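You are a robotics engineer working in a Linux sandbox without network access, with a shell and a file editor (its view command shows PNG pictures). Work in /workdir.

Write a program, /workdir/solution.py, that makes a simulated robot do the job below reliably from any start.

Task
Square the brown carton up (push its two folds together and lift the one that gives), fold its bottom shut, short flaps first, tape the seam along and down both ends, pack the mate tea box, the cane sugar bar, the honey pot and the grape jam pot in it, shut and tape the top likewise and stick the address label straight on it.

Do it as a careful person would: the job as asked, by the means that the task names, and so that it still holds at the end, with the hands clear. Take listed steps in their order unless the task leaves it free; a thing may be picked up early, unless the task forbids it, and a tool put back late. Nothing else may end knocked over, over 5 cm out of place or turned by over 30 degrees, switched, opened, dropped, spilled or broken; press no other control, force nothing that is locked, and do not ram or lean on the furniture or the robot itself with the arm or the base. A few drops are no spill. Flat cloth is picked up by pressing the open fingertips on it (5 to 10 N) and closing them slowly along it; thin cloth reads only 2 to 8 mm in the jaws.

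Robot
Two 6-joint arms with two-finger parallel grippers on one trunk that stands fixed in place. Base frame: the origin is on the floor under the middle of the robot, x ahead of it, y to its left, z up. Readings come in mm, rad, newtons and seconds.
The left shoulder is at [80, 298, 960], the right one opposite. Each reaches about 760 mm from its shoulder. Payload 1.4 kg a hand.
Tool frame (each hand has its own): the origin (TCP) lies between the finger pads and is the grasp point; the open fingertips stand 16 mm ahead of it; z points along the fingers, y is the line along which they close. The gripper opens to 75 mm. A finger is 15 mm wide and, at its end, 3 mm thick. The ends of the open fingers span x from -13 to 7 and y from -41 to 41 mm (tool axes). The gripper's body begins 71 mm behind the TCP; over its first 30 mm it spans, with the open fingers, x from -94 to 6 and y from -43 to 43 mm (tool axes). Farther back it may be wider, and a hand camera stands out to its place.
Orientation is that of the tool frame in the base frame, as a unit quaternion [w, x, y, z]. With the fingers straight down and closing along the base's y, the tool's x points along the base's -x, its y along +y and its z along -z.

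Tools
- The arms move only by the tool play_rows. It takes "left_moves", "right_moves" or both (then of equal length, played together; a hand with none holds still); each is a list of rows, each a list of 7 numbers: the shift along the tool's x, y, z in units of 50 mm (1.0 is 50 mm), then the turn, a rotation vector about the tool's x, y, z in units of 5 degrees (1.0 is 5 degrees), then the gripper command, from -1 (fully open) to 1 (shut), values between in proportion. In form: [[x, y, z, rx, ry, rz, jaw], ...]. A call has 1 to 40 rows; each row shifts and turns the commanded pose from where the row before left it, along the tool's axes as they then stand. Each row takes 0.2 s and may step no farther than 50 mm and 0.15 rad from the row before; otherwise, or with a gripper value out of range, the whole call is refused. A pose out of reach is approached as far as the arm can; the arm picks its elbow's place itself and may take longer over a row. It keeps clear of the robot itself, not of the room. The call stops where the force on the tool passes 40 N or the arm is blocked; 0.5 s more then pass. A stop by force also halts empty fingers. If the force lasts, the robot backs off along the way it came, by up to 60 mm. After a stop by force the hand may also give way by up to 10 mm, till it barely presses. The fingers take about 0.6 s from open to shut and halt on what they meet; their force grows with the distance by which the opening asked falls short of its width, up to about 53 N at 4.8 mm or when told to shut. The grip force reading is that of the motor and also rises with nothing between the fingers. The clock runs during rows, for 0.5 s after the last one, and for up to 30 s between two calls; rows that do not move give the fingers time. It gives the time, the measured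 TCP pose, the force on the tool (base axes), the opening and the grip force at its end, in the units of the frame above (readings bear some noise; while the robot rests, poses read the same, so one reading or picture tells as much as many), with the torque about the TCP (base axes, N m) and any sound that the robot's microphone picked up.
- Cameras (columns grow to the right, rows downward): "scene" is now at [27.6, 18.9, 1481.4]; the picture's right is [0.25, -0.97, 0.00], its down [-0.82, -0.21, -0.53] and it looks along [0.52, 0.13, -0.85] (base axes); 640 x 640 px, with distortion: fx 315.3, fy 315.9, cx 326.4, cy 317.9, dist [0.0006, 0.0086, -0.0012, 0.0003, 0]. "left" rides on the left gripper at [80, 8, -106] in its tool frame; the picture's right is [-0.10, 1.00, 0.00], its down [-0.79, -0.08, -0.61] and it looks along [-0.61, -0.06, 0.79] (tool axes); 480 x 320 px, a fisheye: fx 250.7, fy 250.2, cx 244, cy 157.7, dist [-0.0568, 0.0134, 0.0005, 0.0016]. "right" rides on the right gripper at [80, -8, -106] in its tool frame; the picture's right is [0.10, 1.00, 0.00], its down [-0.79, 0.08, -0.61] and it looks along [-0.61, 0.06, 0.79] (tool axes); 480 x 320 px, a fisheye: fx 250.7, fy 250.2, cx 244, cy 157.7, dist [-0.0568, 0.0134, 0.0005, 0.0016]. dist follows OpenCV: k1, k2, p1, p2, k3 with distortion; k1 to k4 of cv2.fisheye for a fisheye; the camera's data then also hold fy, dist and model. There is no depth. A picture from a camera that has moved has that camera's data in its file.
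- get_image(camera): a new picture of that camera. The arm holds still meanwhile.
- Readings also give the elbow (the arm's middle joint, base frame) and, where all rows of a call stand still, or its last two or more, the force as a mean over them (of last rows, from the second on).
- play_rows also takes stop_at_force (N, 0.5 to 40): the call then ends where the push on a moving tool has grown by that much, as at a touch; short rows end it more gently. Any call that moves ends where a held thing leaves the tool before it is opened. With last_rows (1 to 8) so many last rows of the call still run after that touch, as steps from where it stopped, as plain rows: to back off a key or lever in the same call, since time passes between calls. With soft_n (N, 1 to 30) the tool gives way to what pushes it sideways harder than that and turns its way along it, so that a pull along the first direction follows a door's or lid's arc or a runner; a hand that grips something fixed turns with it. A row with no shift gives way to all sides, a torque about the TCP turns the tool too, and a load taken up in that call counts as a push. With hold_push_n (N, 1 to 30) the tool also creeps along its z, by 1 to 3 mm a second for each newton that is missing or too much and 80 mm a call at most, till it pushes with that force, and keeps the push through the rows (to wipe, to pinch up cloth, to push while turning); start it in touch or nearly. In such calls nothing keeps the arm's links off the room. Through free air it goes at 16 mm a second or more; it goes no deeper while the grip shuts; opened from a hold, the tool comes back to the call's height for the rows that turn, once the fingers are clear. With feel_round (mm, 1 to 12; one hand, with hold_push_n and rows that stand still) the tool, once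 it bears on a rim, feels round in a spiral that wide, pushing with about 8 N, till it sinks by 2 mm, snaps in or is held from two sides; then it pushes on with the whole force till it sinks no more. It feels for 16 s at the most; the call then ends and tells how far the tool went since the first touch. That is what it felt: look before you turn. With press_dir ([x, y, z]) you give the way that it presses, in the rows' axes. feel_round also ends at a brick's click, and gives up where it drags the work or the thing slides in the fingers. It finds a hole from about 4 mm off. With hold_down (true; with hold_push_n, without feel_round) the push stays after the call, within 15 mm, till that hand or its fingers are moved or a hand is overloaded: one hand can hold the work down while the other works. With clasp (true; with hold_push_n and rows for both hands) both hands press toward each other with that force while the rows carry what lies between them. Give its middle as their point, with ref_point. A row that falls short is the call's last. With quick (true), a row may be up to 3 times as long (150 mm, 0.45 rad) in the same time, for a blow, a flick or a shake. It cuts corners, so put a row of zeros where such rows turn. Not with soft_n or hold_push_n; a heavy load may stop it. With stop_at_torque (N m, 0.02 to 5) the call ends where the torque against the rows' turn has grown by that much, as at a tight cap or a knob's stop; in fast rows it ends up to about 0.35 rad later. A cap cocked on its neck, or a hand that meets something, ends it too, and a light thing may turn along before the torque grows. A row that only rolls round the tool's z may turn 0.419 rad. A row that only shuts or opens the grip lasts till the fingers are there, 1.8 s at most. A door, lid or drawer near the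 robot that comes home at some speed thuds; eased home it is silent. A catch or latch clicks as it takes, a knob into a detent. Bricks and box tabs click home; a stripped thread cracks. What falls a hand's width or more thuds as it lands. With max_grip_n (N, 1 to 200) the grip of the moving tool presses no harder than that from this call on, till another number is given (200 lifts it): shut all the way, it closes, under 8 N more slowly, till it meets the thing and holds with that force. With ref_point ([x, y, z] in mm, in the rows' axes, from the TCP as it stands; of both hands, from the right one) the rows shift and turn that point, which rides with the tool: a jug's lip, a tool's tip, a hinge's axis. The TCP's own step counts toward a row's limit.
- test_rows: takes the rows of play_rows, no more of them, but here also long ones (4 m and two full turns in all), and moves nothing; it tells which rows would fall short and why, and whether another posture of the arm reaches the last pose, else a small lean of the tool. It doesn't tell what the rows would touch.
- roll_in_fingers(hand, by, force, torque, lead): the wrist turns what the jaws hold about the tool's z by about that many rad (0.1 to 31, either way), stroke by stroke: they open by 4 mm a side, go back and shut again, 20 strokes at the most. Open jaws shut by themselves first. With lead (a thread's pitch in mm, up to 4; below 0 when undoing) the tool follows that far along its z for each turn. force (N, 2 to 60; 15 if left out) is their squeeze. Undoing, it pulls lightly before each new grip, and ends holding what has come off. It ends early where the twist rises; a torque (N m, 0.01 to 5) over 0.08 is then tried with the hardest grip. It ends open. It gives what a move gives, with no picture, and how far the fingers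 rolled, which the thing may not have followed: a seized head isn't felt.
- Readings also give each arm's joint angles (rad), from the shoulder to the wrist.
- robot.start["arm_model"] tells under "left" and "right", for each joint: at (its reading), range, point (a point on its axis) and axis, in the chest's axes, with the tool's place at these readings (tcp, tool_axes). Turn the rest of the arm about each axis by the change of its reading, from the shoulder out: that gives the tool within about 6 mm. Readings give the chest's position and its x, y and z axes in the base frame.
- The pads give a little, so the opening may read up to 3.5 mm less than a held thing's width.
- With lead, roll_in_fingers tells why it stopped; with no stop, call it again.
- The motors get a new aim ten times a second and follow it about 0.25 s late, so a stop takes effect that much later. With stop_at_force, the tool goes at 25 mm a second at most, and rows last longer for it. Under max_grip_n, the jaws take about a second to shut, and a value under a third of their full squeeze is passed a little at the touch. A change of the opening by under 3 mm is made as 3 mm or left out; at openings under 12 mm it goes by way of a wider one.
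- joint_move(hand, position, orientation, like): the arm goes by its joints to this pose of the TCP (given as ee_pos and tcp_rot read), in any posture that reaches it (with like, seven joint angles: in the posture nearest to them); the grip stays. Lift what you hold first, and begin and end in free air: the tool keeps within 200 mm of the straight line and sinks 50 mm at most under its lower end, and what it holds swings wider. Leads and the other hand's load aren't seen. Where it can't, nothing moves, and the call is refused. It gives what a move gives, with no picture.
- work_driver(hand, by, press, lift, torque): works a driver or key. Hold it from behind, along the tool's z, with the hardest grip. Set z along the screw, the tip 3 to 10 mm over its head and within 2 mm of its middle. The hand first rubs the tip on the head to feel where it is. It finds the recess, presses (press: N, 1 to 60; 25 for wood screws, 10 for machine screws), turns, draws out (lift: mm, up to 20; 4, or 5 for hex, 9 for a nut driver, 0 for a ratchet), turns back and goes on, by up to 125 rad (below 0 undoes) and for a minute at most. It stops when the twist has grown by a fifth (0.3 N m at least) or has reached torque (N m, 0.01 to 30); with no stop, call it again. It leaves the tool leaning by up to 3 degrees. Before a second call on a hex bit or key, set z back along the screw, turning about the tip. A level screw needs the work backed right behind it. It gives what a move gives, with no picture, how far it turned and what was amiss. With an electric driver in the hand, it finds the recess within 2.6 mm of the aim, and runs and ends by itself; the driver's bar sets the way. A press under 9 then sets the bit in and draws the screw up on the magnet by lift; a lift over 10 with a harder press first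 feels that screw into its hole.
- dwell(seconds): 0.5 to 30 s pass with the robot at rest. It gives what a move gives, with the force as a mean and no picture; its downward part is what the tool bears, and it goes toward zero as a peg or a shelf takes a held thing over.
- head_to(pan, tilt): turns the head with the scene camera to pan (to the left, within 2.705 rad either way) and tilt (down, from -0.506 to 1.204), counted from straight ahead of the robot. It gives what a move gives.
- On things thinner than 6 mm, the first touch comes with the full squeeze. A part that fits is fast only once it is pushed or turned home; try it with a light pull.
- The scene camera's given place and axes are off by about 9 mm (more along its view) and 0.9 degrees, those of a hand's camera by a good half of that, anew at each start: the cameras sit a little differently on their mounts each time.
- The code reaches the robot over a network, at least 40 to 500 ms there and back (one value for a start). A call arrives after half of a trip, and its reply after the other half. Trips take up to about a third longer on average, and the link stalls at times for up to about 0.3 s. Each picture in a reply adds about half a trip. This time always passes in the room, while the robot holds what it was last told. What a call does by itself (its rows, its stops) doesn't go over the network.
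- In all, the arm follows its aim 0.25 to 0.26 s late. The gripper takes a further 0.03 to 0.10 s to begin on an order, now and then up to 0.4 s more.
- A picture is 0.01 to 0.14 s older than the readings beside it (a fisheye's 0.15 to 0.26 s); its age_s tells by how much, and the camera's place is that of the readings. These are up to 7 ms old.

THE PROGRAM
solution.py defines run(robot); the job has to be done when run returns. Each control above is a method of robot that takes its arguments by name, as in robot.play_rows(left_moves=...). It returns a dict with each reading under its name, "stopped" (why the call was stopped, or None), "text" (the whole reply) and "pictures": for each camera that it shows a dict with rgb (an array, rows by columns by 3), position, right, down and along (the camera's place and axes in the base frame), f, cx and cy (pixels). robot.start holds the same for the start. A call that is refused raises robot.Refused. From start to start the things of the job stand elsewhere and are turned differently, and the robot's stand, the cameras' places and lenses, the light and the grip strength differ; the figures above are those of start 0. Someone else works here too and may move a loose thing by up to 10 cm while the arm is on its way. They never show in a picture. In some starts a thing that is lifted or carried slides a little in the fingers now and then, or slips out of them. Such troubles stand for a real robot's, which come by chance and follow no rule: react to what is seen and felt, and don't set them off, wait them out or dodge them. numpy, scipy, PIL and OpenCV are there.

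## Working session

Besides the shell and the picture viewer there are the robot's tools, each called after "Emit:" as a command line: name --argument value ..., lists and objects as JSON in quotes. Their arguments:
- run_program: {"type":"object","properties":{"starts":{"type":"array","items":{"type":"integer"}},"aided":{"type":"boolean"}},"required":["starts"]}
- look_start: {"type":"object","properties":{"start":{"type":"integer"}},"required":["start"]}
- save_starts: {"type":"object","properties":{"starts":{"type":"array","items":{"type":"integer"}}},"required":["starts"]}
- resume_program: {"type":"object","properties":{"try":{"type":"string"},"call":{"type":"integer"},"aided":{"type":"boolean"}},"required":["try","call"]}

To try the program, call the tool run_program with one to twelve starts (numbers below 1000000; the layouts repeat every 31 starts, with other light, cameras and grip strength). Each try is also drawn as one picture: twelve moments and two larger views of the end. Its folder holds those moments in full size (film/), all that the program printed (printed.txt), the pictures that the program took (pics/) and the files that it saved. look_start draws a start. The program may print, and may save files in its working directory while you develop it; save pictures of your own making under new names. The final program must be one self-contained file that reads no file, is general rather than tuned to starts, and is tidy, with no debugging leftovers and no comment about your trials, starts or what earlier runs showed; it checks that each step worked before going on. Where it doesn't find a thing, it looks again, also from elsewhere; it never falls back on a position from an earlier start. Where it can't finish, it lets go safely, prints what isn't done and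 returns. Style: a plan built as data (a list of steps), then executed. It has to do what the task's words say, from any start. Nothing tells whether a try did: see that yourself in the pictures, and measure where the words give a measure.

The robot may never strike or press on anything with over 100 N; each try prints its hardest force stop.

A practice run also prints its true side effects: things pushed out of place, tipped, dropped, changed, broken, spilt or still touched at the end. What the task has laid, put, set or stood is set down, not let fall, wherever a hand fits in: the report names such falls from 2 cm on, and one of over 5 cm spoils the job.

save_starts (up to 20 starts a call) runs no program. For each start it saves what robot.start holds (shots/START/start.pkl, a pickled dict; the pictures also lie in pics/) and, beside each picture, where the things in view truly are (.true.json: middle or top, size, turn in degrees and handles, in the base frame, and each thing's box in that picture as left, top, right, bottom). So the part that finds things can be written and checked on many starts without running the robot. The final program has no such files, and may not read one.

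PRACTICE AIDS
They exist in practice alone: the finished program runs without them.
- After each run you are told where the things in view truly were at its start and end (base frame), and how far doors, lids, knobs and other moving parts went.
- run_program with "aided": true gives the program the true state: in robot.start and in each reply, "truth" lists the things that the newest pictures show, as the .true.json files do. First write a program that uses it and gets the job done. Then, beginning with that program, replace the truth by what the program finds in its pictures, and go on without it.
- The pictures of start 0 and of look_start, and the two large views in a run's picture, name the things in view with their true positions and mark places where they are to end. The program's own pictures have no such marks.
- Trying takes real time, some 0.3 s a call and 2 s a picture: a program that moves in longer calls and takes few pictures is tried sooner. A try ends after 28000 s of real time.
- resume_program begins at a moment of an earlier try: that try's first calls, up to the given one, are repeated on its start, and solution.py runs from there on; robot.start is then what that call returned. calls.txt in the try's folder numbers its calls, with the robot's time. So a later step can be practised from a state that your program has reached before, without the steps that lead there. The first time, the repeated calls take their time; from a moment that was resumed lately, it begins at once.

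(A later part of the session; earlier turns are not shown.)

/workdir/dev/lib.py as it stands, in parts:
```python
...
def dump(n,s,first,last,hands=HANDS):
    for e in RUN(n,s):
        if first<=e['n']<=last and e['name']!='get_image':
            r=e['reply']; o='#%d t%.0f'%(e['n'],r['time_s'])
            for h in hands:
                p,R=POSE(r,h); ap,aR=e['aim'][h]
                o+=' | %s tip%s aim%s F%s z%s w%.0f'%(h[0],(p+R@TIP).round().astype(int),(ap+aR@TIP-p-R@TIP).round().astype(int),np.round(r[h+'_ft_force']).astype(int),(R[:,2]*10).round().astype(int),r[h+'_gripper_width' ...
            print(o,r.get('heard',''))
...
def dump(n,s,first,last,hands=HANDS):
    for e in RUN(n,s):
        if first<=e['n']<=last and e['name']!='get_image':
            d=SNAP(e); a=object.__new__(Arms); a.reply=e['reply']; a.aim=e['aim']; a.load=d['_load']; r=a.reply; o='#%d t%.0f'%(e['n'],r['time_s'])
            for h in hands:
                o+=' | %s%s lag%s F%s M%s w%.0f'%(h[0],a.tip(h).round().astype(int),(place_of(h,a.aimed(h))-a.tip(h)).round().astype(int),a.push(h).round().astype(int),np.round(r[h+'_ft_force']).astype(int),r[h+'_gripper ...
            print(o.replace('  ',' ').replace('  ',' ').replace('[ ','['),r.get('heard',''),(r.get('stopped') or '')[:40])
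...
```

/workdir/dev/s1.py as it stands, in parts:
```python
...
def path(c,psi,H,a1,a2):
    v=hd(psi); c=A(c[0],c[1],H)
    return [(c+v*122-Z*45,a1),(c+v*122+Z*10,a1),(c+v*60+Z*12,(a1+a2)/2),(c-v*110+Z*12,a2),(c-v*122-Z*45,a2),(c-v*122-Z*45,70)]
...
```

```bash
cd /workdir; ls runs | tail -n 14; for r in runs/098* runs/100*; do echo $r; cat $r/out.txt | cut -c1-190 | tail -n 40; done; grep -E '==|CRASH' runs/096_start10/out.txt
```

```text
092_start9
093_start9
094_start9
095_start9
096_start0
096_start1
096_start10
096_start13
096_start17
096_start5
097_start5
098_start1
099_start5
100_start5
runs/098_start1
#212 above C[451   8 866] yaw -25 up [ 0  0 57]  l[-77  13 124] F[ 1  0 -1] 
#214 settled C[451   8 866] yaw -25 up [ 0  0 57]  l[-77  11 121] F[1 0 0] 
#216 press 75.0 C[451   8 866] yaw -25 up [ 0  0 57] corner 90 U[88 88 42 59] L[0 0 1 1] l[384  53 955] F[ 1 -1 -4] 
#217  C[451   8 866] yaw -25 up [ 0  0 57]  l[-79  12  89] F[ 1  0 -4] 
#219 press 61.6 C[449   4 866] yaw -25 up [ 0  0 57] corner 90 U[89 89 54 76] L[0 0 0 3] l[385  55 941] F[ 1 -2 -8] 
#220  C[449   4 866] yaw -25 up [ 0  0 57]  l[-80  19  75] F[ 2 -1 -8] 
#222 press 45.2 C[447  -1 866] yaw -24 up [ 0  0 57] corner 89 U[89 89 85 54] L[ 0  0 -1  3] l[383  51 924] F[  3  -2 -13] 
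#223  C[447  -1 866] yaw -24 up [ 0  0 57]  l[-79  22  58] F[  3  -1 -13] 
#225 press 44.0 C[447  -1 866] yaw -24 up [ 0  0 57] corner 89 U[90 89 86 55] L[ 0  0 -1  3] l[383  52 923] F[  3  -2 -15] 
#226  C[447  -1 866] yaw -24 up [ 0  0 57]  l[-79  22  57] F[  3  -1 -15] 
#227 LOOK 0.95 C[445   1 868] yaw -24 up [ 0  0 57] corner 89 U[ 30 100  84  53] L[0 0 0 0] ERR [-2  2  1] -1 -1 [-60  11  -3  -2]
runs/100_start5
#223 roll (122, 6, 86) [124.6  -9.1   8.4] [-0. -0. -0.] axis [ 0.3 -1.9] 3.0 93 
#224 roll (125, 6, 86) [122.1  -9.7   9. ] [-3. -0. -0.] axis [ 0.6 -1.7] 3.0 93 rip
#225 roll (122, 6, 86) [119.6 -10.6   8. ] [-6. -0. -0.] axis [ 0.7 -1.6] 1.0 93 rip
#226 roll (120, 19, 86) [119.3 -10.9  19.8] [-6. -0.  1.] axis [ 0.5 -1.6] 0.0 93 
#227 roll (119, 32, 86) [119.6 -11.1  31.5] [-6. -1.  1.] axis [ 0.4 -1.6] -1.0 93 rip
#228 roll (120, 44, 86) [119.6 -10.5  44.5] [-6. -1.  1.] axis [ 0.5 -1.7] 0.0 93 
#229 roll (120, 58, 86) [ 96.2 -10.9  62.2] [-0.  0. -2.] axis [ 2.3 -1.7] 31.0 93 rip
#230 roll (115, 70, 83) [100.7 -11.2  69.4] [ 0.  0. -0.] axis [ 1.4 -1.2] -5.0 92 
#231 roll (99, 64, 80) [ 82.8 -10.8  62.8] [ 0.  0. -2.] axis [ 1.4 -1.1] -12.0 92 
#232 roll (97, 62, 80) [ 85.2 -10.6  61.5] [ 0.  0. -3.] axis [ 1.2 -1.2] -12.0 92 
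#233 roll (95, 62, 80) [ 82.3 -13.2  57.8] [ -1.  -0. -10.] axis [ 1.2 -0.8] -12.0 93 rip
#234 roll (75, 58, 80) [ 72.1 -12.9  57.9] [ -1.   0. -11.] axis [ 0.3 -1.3] -13.0 93 
#235 roll (52, 58, 80) [ 52.1 -13.9  58.2] [ -1.   1. -11.] axis [ 0.1 -1.2] -14.0 93 rip
#236 roll (30, 58, 80) [ 30.7 -14.5  58.7] [ -2.   1. -11.] axis [-0.1 -1. ] -15.0 93 rip
#240 roll (0, 59, 65) [ -3.7 -11.1  59.2] [ -1.  -0. -10.] axis [ 0.5 -1.3] -22.0 93 rip, rip
#241 roll (-35, 59, 52) [-35.3 -11.2  60.1] [-1. -1. -8.] axis [-0.  -1.2] -25.0 93 rip
#242 roll (-70, 60, 44) [-71.6 -12.1  60.9] [-0.  0. -9.] axis [-0.3 -1.4] -26.0 92 rip, rip
== #31 survey done t=63 cpu 13
== #42 turn_gun done t=94 cpu 0
== #65 clear_away done t=128 cpu 9
== #65 shift_flat done t=128 cpu 0
== #90 square_up done t=170 cpu 4
== #109 stand_bottom_up done t=210 cpu 6
== #128 true_up done t=250 cpu 4
== #137 fold_short_flaps done t=283 cpu 4
== #161 fold_long_flaps done t=356 cpu 7
== #177 turn_for_taping done t=383 cpu 6
== #182 ready_gun done t=395 cpu 0
CRASH Trouble('an arm was stopped on its way') [('do', 2224), ('tape', 1940), ('roll', 1893), ('play', 460)]
```

```bash
cd /workdir; cat src/10_geometry.py | sed -n 1,122p; grep -E 'roll|held|LOOK|gun' runs/096_start10/out.txt | tail -n 12 | cut -c1-190;  grep -E 'roll|held|LOOK|gun' runs/096_start1/out.txt | tail -n 12 | cut -c1-190; grep -E 'roll|held|LOOK|gun' runs/096_start0/out.txt | tail -n 32 | cut -c1-190
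```

```text
import copy

import cv2
import numpy as np
from scipy.sparse.csgraph import dijkstra
from scipy.spatial.transform import Rotation

# ---------------------------------------------------------------- geometry
# Lengths are in mm and forces in N. Joint angles are in rad, all other angles in degrees.

DEG = np.pi / 180
X, Y, Z = np.eye(3)


def vec(*parts):
    return np.array(parts, float)


def unit(v):
    v = np.asarray(v, float)
    return v / np.linalg.norm(v, axis=-1, keepdims=True)


def norm(v):
    return np.linalg.norm(v, axis=-1)


def wrap(angle, period=360):
    return (angle + period / 2) % period - period / 2


def heading(angle):
    return rot_z(angle)[..., 0]


def bearing(v):
    return np.arctan2(v[1], v[0]) / DEG


def spin(axis, angle):
    """Rotation matrices about the x, y or z axis (0, 1, 2), for one angle or an array of them."""
    angle = np.asarray(angle, float) * DEG
    i, j = (axis + 1) % 3, (axis + 2) % 3
    m = np.zeros(angle.shape + (3, 3))
    m[..., axis, axis] = 1
    m[..., i, i] = m[..., j, j] = np.cos(angle)
    m[..., j, i] = np.sin(angle)
    m[..., i, j] = -np.sin(angle)
    return m


def rot_x(angle):
    return spin(0, angle)


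def rot_y(angle):
    return spin(1, angle)


def rot_z(angle):
    return spin(2, angle)


def from_rotvec(w):
    return Rotation.from_rotvec(w).as_matrix()


def to_rotvec(m):
    return Rotation.from_matrix(m).as_rotvec()


def grid(*ranges):
    """All combinations of the values, as one flat array for each range."""
    return [a.ravel() for a in np.meshgrid(*[np.asarray(r, float) for r in ranges], indexing="ij")]


def pointing(head, tilt=0, lean=0, roll=0):
    """Fingers down, tips swung toward the heading by tilt and to its left by lean, then rolled."""
    return rot_z(head) @ rot_x(lean) @ rot_y(180 - np.asarray(tilt)) @ rot_z(roll)


def outside(excess):
    return norm(np.maximum(excess, 0)) + np.minimum(excess.max(-1), 0)


class Box:
    """An obstacle. The first `work` spheres of a hand, counted from its fingertips, may touch it."""

    def __init__(self, centre, size, axes=np.eye(3), work=0):
        self.centre, self.half = np.asarray(centre, float), np.asarray(size, float) / 2
        self.axes, self.work = axes, work

    def distance(self, points):
        return outside(np.abs((points - self.centre) @ self.axes) - self.half)


class Can:
    """An upright cylinder as an obstacle."""

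    work = 0

    def __init__(self, centre, radius, height):
        self.centre, self.half = centre, vec(radius, height / 2)

    def distance(self, points):
        off = points - self.centre
        return outside(np.stack([norm(off[..., :2]), np.abs(off[..., 2])], -1) - self.half)


class Balls:
    """An obstacle made of spheres."""

    work = 0

    def __init__(self, centres, radii):
        self.centres, self.radii = centres, radii

    def distance(self, points):
        square = (points ** 2).sum(-1)[..., None] + (self.centres ** 2).sum(-1) - 2 * points @ self.centres.T
        return (np.sqrt(np.maximum(square, 0)) - self.radii).min(-1)


#212 roll (-70, 63, 44) [-75.   1.  62.] [-0. -0. -4.] 
#214 MOVED red tape gun [ 329.   55. 1065.] -> [ 323.   60. 1065.] 91 since 213
#215 MOVED red tape gun [ 323.   60. 1065.] -> [ 290.   77. 1056.] 91 since 214
#215 roll (-100, 62, 38) [-105.    2.   62.] [-0.  1. -5.] 
#217 MOVED red tape gun [ 290.   77. 1056.] -> [ 266.   91. 1046.] 90 since 216
#217 roll (-118, 64, 35) [-128.    2.   57.] [-0. -0.  1.] 
#218 MOVED red tape gun [ 266.   91. 1046.] -> [ 254.   99. 1048.] 91 since 217
#218 roll (-132, 58, 35) [-141.    6.   59.] [-0. -0.  1.] 
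#219 MOVED red tape gun [ 254.   99. 1048.] -> [ 264.   92. 1025.] 91 since 218
#219 roll (-124, 38, 35) [-127.    1.   37.] [ 0.  0. -1.] 
#220 MOVED red tape gun [ 264.   92. 1025.] -> [258.  89. 994.] 85 since 219
CRASH Trouble('an arm was stopped on its way') [('do', 2224), ('tape', 1940), ('roll', 1893), ('play', 460)]
#215 MOVED red tape gun [ 214. -431. 1024.] -> [ 626.  -76. 1120.] 90 since 214
#216 MOVED red tape gun [ 626.  -76. 1120.] -> [ 632.  -75. 1025.] 91 since 215
#217 MOVED red tape gun [ 632.  -75. 1025.] -> [ 600.  -64. 1014.] 90 since 216
#217 roll (122, 6, 86) [122.  -1.   5.] [-0.  0.  0.] 
#218 roll (122, 6, 86) [120.   0.   4.] [-3. -0.  0.] 
#219 roll (120, 6, 86) [116.   0.   4.] [-6. -1. -0.] 
#220 MOVED red tape gun [ 599.  -63. 1014.] -> [ 594.  -61. 1025.] 90 since 219
#220 roll (116, 19, 86) [110.  -0.  16.] [-6. -1.  1.] 
#221 MOVED red tape gun [ 594.  -61. 1025.] -> [ 592.  -61. 1038.] 90 since 220
#221 roll (110, 32, 86) [109.  -2.  29.] [-6. -0.  1.] 
#222 MOVED red tape gun [ 592.  -61. 1038.] -> [ 592.  -61. 1049.] 90 since 221
#222 roll (109, 44, 86) [108.  -2.  40.] [-6.  0.  1.] 
found flat 0.53 tea 0.73 sugar 0.90 honey 0.87 jam 0.80 label 0.86 gun 0.62
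found flat 0.64 tea 0.85 sugar 0.83 honey 0.88 jam 0.80 label 0.77 gun 0.61
locate gun [ 539.9 -354.8    1. ] 0.62 [ 9.3  0.7 -1. ]
gun 21.8 [-0.8  0.9 -0.5]
#37 MOVED red tape gun [ 504. -367.  769.] -> [ 503. -367.  831.] 0 since 36
#38 MOVED red tape gun [ 503. -367.  831.] -> [ 500. -532.  839.] 1 since 37
#39 MOVED red tape gun [ 500. -532.  839.] -> [ 502. -533.  775.] 1 since 38
== #43 turn_gun done t=103 cpu 0
```

```bash
cd /workdir; grep -vE 'MOVED|^found' runs/096_start10/out.txt | tail -n 28 | cut -c1-190; python3 - <<'E'
import sys; sys.path.insert(0,'dev')
from lib import *
dump(96,10,208,222)
E
grep -vE 'MOVED|^found' runs/096_start1/out.txt | tail -n 14 | cut -c1-190
```

```text
== #182 ready_gun done t=395 cpu 0
#188 held C[446 -25 866] yaw -28 up [ 0  0 57] corner 90 U[89 89 80 59] L[ 0  0 -2  4] l[386  33 925] F[  2  -3 -16] 
#191 roll (122, 6, 86) [126.   3.   7.] [-0. -0. -1.] 
#192 roll (126, 6, 86) [123.   3.   8.] [-3. -1. -0.] 
#193 roll (123, 6, 86) [119.   3.   7.] [-6. -1. -1.] rip
#194 roll (119, 19, 86) [119.   2.  18.] [-6. -1.  1.] rip
#195 roll (119, 32, 86) [119.   2.  32.] [-6. -1.  1.] 
#196 roll (119, 44, 86) [119.   2.  43.] [-6. -1.  1.] rip
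#197 up C[446 -25 866] yaw -28 up [ 0  0 57] corner 90 U[89 89 80 59] L[ 0  0 -2  4] l[389  34 926] F[  7  -6 -15] r[ 580  -71 1093] F[-10   0  -2] rip
#198 roll (119, 58, 86) [116.   5.  58.] [-2. -2. -0.] 
#199 roll (114, 70, 83) [112.   6.  76.] [-1. -1. -1.] 
#200 roll (98, 64, 80) [91. 11. 77.] [-0. -1. -2.] 
#201 roll (96, 62, 80) [93. 11. 75.] [ 0. -1. -4.] 
#202 roll (94, 75, 80) [83.  4. 73.] [-1. -2. -6.] 
#203 roll (75, 73, 80) [71.  1. 73.] [-1. -0. -6.] snap
#204 roll (52, 73, 80) [50.  1. 73.] [-1. -0. -6.] 
#205 roll (30, 73, 80) [28. -1. 74.] [-1.  0. -7.] 
#209 left off C[445 -23 866] yaw -28 up [ 0  0 57] corner 90 U[89 89 86 52] L[0 0 0 1] r[ 482  -16 1121] F[-1  0 -5] 
#210 roll (0, 74, 65) [-14.  -1.  64.] [-0. -1. -4.] 
#211 roll (-35, 64, 52) [-41.   3.  63.] [-0. -0. -5.] 
#212 roll (-70, 63, 44) [-75.   1.  62.] [-0. -0. -4.] 
#215 roll (-100, 62, 38) [-105.    2.   62.] [-0.  1. -5.] 
#216 beside C[446 -23 866] yaw -28 up [ 0  0 57] corner 90 U[90 90 90 50] L[0 0 0 1] l[484  20 913] F[ -2  -1 -13] r[ 263  112 1071] F[-1  1 -4] 
#217 roll (-118, 64, 35) [-128.    2.   57.] [-0. -0.  1.] 
#218 roll (-132, 58, 35) [-141.    6.   59.] [-0. -0.  1.] 
#219 roll (-124, 38, 35) [-127.    1.   37.] [ 0.  0. -1.] 
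#220 STOP stopped in row 5 (left hand): the arm was blocked (hand on something outside); the commanded pose is now the measured one
CRASH Trouble('an arm was stopped on its way') [('do', 2224), ('tape', 1940), ('roll', 1893), ('play', 460)]
#208 t446 | l[260 443 1033] lag[0 -3 -3] F[0 0 -2] M[3 1 1] w44 | r[482 -16 1121] lag[-6 1 -16] F[-1 0 -5] M[2 1 0] w22  
#210 t451 | l[260 443 1033] lag[0 -3 -3] F[0 0 -2] M[0 0 0] w44 | r[414 26 1112] lag[-4 -1 -5] F[-2 -1 -5] M[2 1 0] w22  
#211 t454 | l[260 443 1033] lag[0 -3 -3] F[0 0 -2] M[1 0 1] w44 | r[352 62 1096] lag[-5 -1 -12] F[-3 -2 -5] M[2 2 1] w22  
#212 t456 | l[260 443 1033] lag[0 -3 -3] F[0 0 -2] M[1 0 0] w44 | r[303 88 1083] lag[-4 1 -7] F[-1 0 -4] M[1 0 1] w22  
#213 t461 | l[490 21 971] lag[1 -2 -4] F[1 -1 -2] M[-1 1 1] w0 | r[303 88 1083] lag[-4 1 -7] F[-1 0 -4] M[1 0 2] w22  
#214 t465 | l[488 21 917] lag[-26 10 -30] F[-1 0 -5] M[4 -2 5] w0 | r[298 91 1083] lag[1 -2 -7] F[1 2 -5] M[-2 1 1] w22  
#215 t467 | l[484 20 913] lag[-64 30 -69] F[-2 -1 -13] M[3 1 11] w0 | r[263 112 1071] lag[-4 1 -4] F[-1 1 -4] M[1 0 0] w22  
#217 t470 | l[484 20 913] lag[-64 30 -69] F[-2 -1 -13] M[2 1 14] w0 | r[238 125 1061] lag[2 2 36] F[-1 -1 1] M[0 0 -4] w22  
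#218 t471 | l[484 20 913] lag[-64 30 -69] F[-2 -1 -13] M[2 0 12] w0 | r[227 133 1062] lag[2 1 35] F[0 -1 1] M[0 -3 -4] w22  
#219 t473 | l[484 20 913] lag[-70 34 -71] F[-3 -1 -13] M[3 0 12] w0 | r[237 126 1038] lag[3 0 29] F[0 0 0] M[0 0 -2] w22  
#220 t475 | l[501 12 930] lag[-112 54 -94] F[-8 2 -14] M[1 1 2] w0 | r[232 124 1007] lag[23 -13 52] F[2 -6 4] M[0 0 -4] w22  stopped in row 5 (left hand): the arm wa
#202 LOOK 0.97 C[452   9 868] yaw -26 up [ 0  0 57] corner 89 U[89 85 35 51] L[0 0 0 0] ERR [0 1 1] -1 -1 [ 3 -2  0  0]
== #202 turn_for_taping done t=406 cpu 6
locate gun [ 521.7 -500.3   38.2] 0.54 [ 1.8  5.2 -2.8]
gun 21.8 [ 0.4  0.8 -1.4]
== #208 ready_gun done t=419 cpu 0
#214 held C[441 -18 866] yaw -19 up [ 0  0 57] corner 89 U[87 93 35 53] L[ 0  0 -2  1] l[381  60 919] F[  3  -3 -15] 
#217 roll (122, 6, 86) [122.  -1.   5.] [-0.  0.  0.] 
#218 roll (122, 6, 86) [120.   0.   4.] [-3. -0.  0.] 
#219 roll (120, 6, 86) [116.   0.   4.] [-6. -1. -0.] 
#220 roll (116, 19, 86) [110.  -0.  16.] [-6. -1.  1.] 
#221 roll (110, 32, 86) [109.  -2.  29.] [-6. -0.  1.] 
#222 roll (109, 44, 86) [108.  -2.  40.] [-6.  0.  1.] 
#223 up C[427 -25 867] yaw -26 up [ 0  0 57] corner 88 U[87 92 34 53] L[ 0  0 -2  1] l[388  57 919] F[  6  -5 -13] r[ 578  -36 1090] F[-10   0  -1] 
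CRASH Trouble('the tape did not take hold') [('dev_run', 2232), ('main', 2255), ('do', 2224), ('tape', 1917)]
```

```bash
cd /workdir; cat src/15_camera.py; grep -E 'table|squeeze|lifted|STOP|CRASH' runs/096_start17/out.txt runs/096_start1/out.txt | cut -c1-200; for r in 085 086 087 088 089 090 091 092 093 094 095; do echo $r $(grep -E '^==' runs/${r}_*/out.txt | awk '{print $2,$3}' | tr '\n' ' ') ; done
```

```text
# ---------------------------------------------------------------- cameras


class View:
    """A picture with the place and the lens of its camera."""

    def __init__(self, picture):
        self.rgb, self.position = picture["rgb"], np.array(picture["position"], float)
        self.axes = np.column_stack([picture["right"], picture["down"], picture["along"]])
        self.focal, self.middle = vec(picture["f"], picture["fy"]), vec(picture["cx"], picture["cy"])
        self.lens, self.fisheye = list(picture["dist"]), picture.get("model") == "fisheye"

    def moved(self, change, about=None):
        """The view with its camera turned (a rotation vector in degrees) about a point, and then shifted."""
        other, turn = copy.copy(self), from_rotvec(change[3:] * DEG)
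        about = self.position if about is None else about
        other.position, other.axes = about + turn @ (self.position - about) + change[:3], turn @ self.axes
        return other

    def project(self, points):
        local, k = (points - self.position) @ self.axes, self.lens
        if self.fisheye:
            off = norm(local[..., :2]) + 1e-9
            angle = np.arctan2(off, local[..., 2])
            flat = local[..., :2] * (angle * np.polyval(k[3::-1] + [1], angle ** 2) / off)[..., None]
        else:
            flat = local[..., :2] / np.maximum(local[..., 2:], 1)
            square, both = (flat ** 2).sum(-1, keepdims=True), flat.prod(-1, keepdims=True)
            flat = (flat * np.polyval([k[4], k[1], k[0], 1], square) + 2 * both * vec(k[2], k[3])
                    + (square + 2 * flat ** 2) * vec(k[3], k[2]))
        return flat * self.focal + self.middle

    def rays(self, pixels):
        pixels = np.asarray(pixels, float)
        matrix = np.array([[self.focal[0], 0, self.middle[0]], [0, self.focal[1], self.middle[1]], [0, 0, 1]])
        undistort = cv2.fisheye.undistortPoints if self.fisheye else cv2.undistortPoints
        flat = undistort(pixels.reshape(-1, 1, 2), matrix, np.array(self.lens)).reshape(pixels.shape)
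        return unit(np.concatenate([flat, np.ones_like(flat[..., :1])], -1)) @ self.axes.T

    def at_height(self, pixels, height):
        rays = self.rays(pixels)
        return self.position + rays * ((height - self.position[2]) / rays[..., 2])[..., None]


runs/096_start17/out.txt:table 741.0
runs/096_start17/out.txt:#127 lifted C[517  69 772] yaw -73 up [-55 -17   0] corner 2 U[0 0 0 0] L[0 0 0 0] l[458 242 739] F[ 2 -6 -2] r[ 573 -102  797] F[-2  5  0] 
runs/096_start17/out.txt:squeeze 9 366.5 364.5 797.0
runs/096_start17/out.txt:squeeze 11 364.5 363.5 800.0
runs/096_start17/out.txt:squeeze 13 363.5 362.1 800.0
runs/096_start17/out.txt:squeeze 15 362.1 360.4 802.0
runs/096_start17/out.txt:squeeze 17 360.4 359.0 801.0
runs/096_start17/out.txt:squeeze 19 359.0 357.8 800.0
runs/096_start17/out.txt:squeeze 21 357.8 356.8 799.0
runs/096_start17/out.txt:squeeze 23 356.8 354.8 799.0
runs/096_start17/out.txt:squeeze 25 354.8 353.3 799.0
runs/096_start17/out.txt:#137 STOP stopped in row 2 (right hand): the arm was blocked; the commanded pose is now the measured one
runs/096_start17/out.txt:CRASH Trouble('an arm was stopped on its way') [('do', 2224), ('square_up', 1720), ('gives', 1704), ('play', 460)]
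runs/096_start1/out.txt:table 740.6
runs/096_start1/out.txt:#100 lifted C[435 -72 773] yaw -93 up [-57   3  -1] corner 2 U[0 0 0 0] L[0 0 0 0] l[408 110 740] F[ 0 -5 -2] r[ 394 -251  801] F[0 5 0] 
runs/096_start1/out.txt:squeeze 9 366.0 365.2 802.0
runs/096_start1/out.txt:squeeze 11 365.2 364.3 804.0
runs/096_start1/out.txt:squeeze 13 364.3 359.2 804.0
runs/096_start1/out.txt:CRASH Trouble('the tape did not take hold') [('dev_run', 2232), ('main', 2255), ('do', 2224), ('tape', 1917)]
085
086 #328 turn_over
087
088 #354 pack
089
090 #354 pack #387 pack #413 pack #438 pack
091
092 #447 fold_short_flaps #471 fold_long_flaps #491 turn_for_taping #498 ready_gun #546 tape
093
094
095
```

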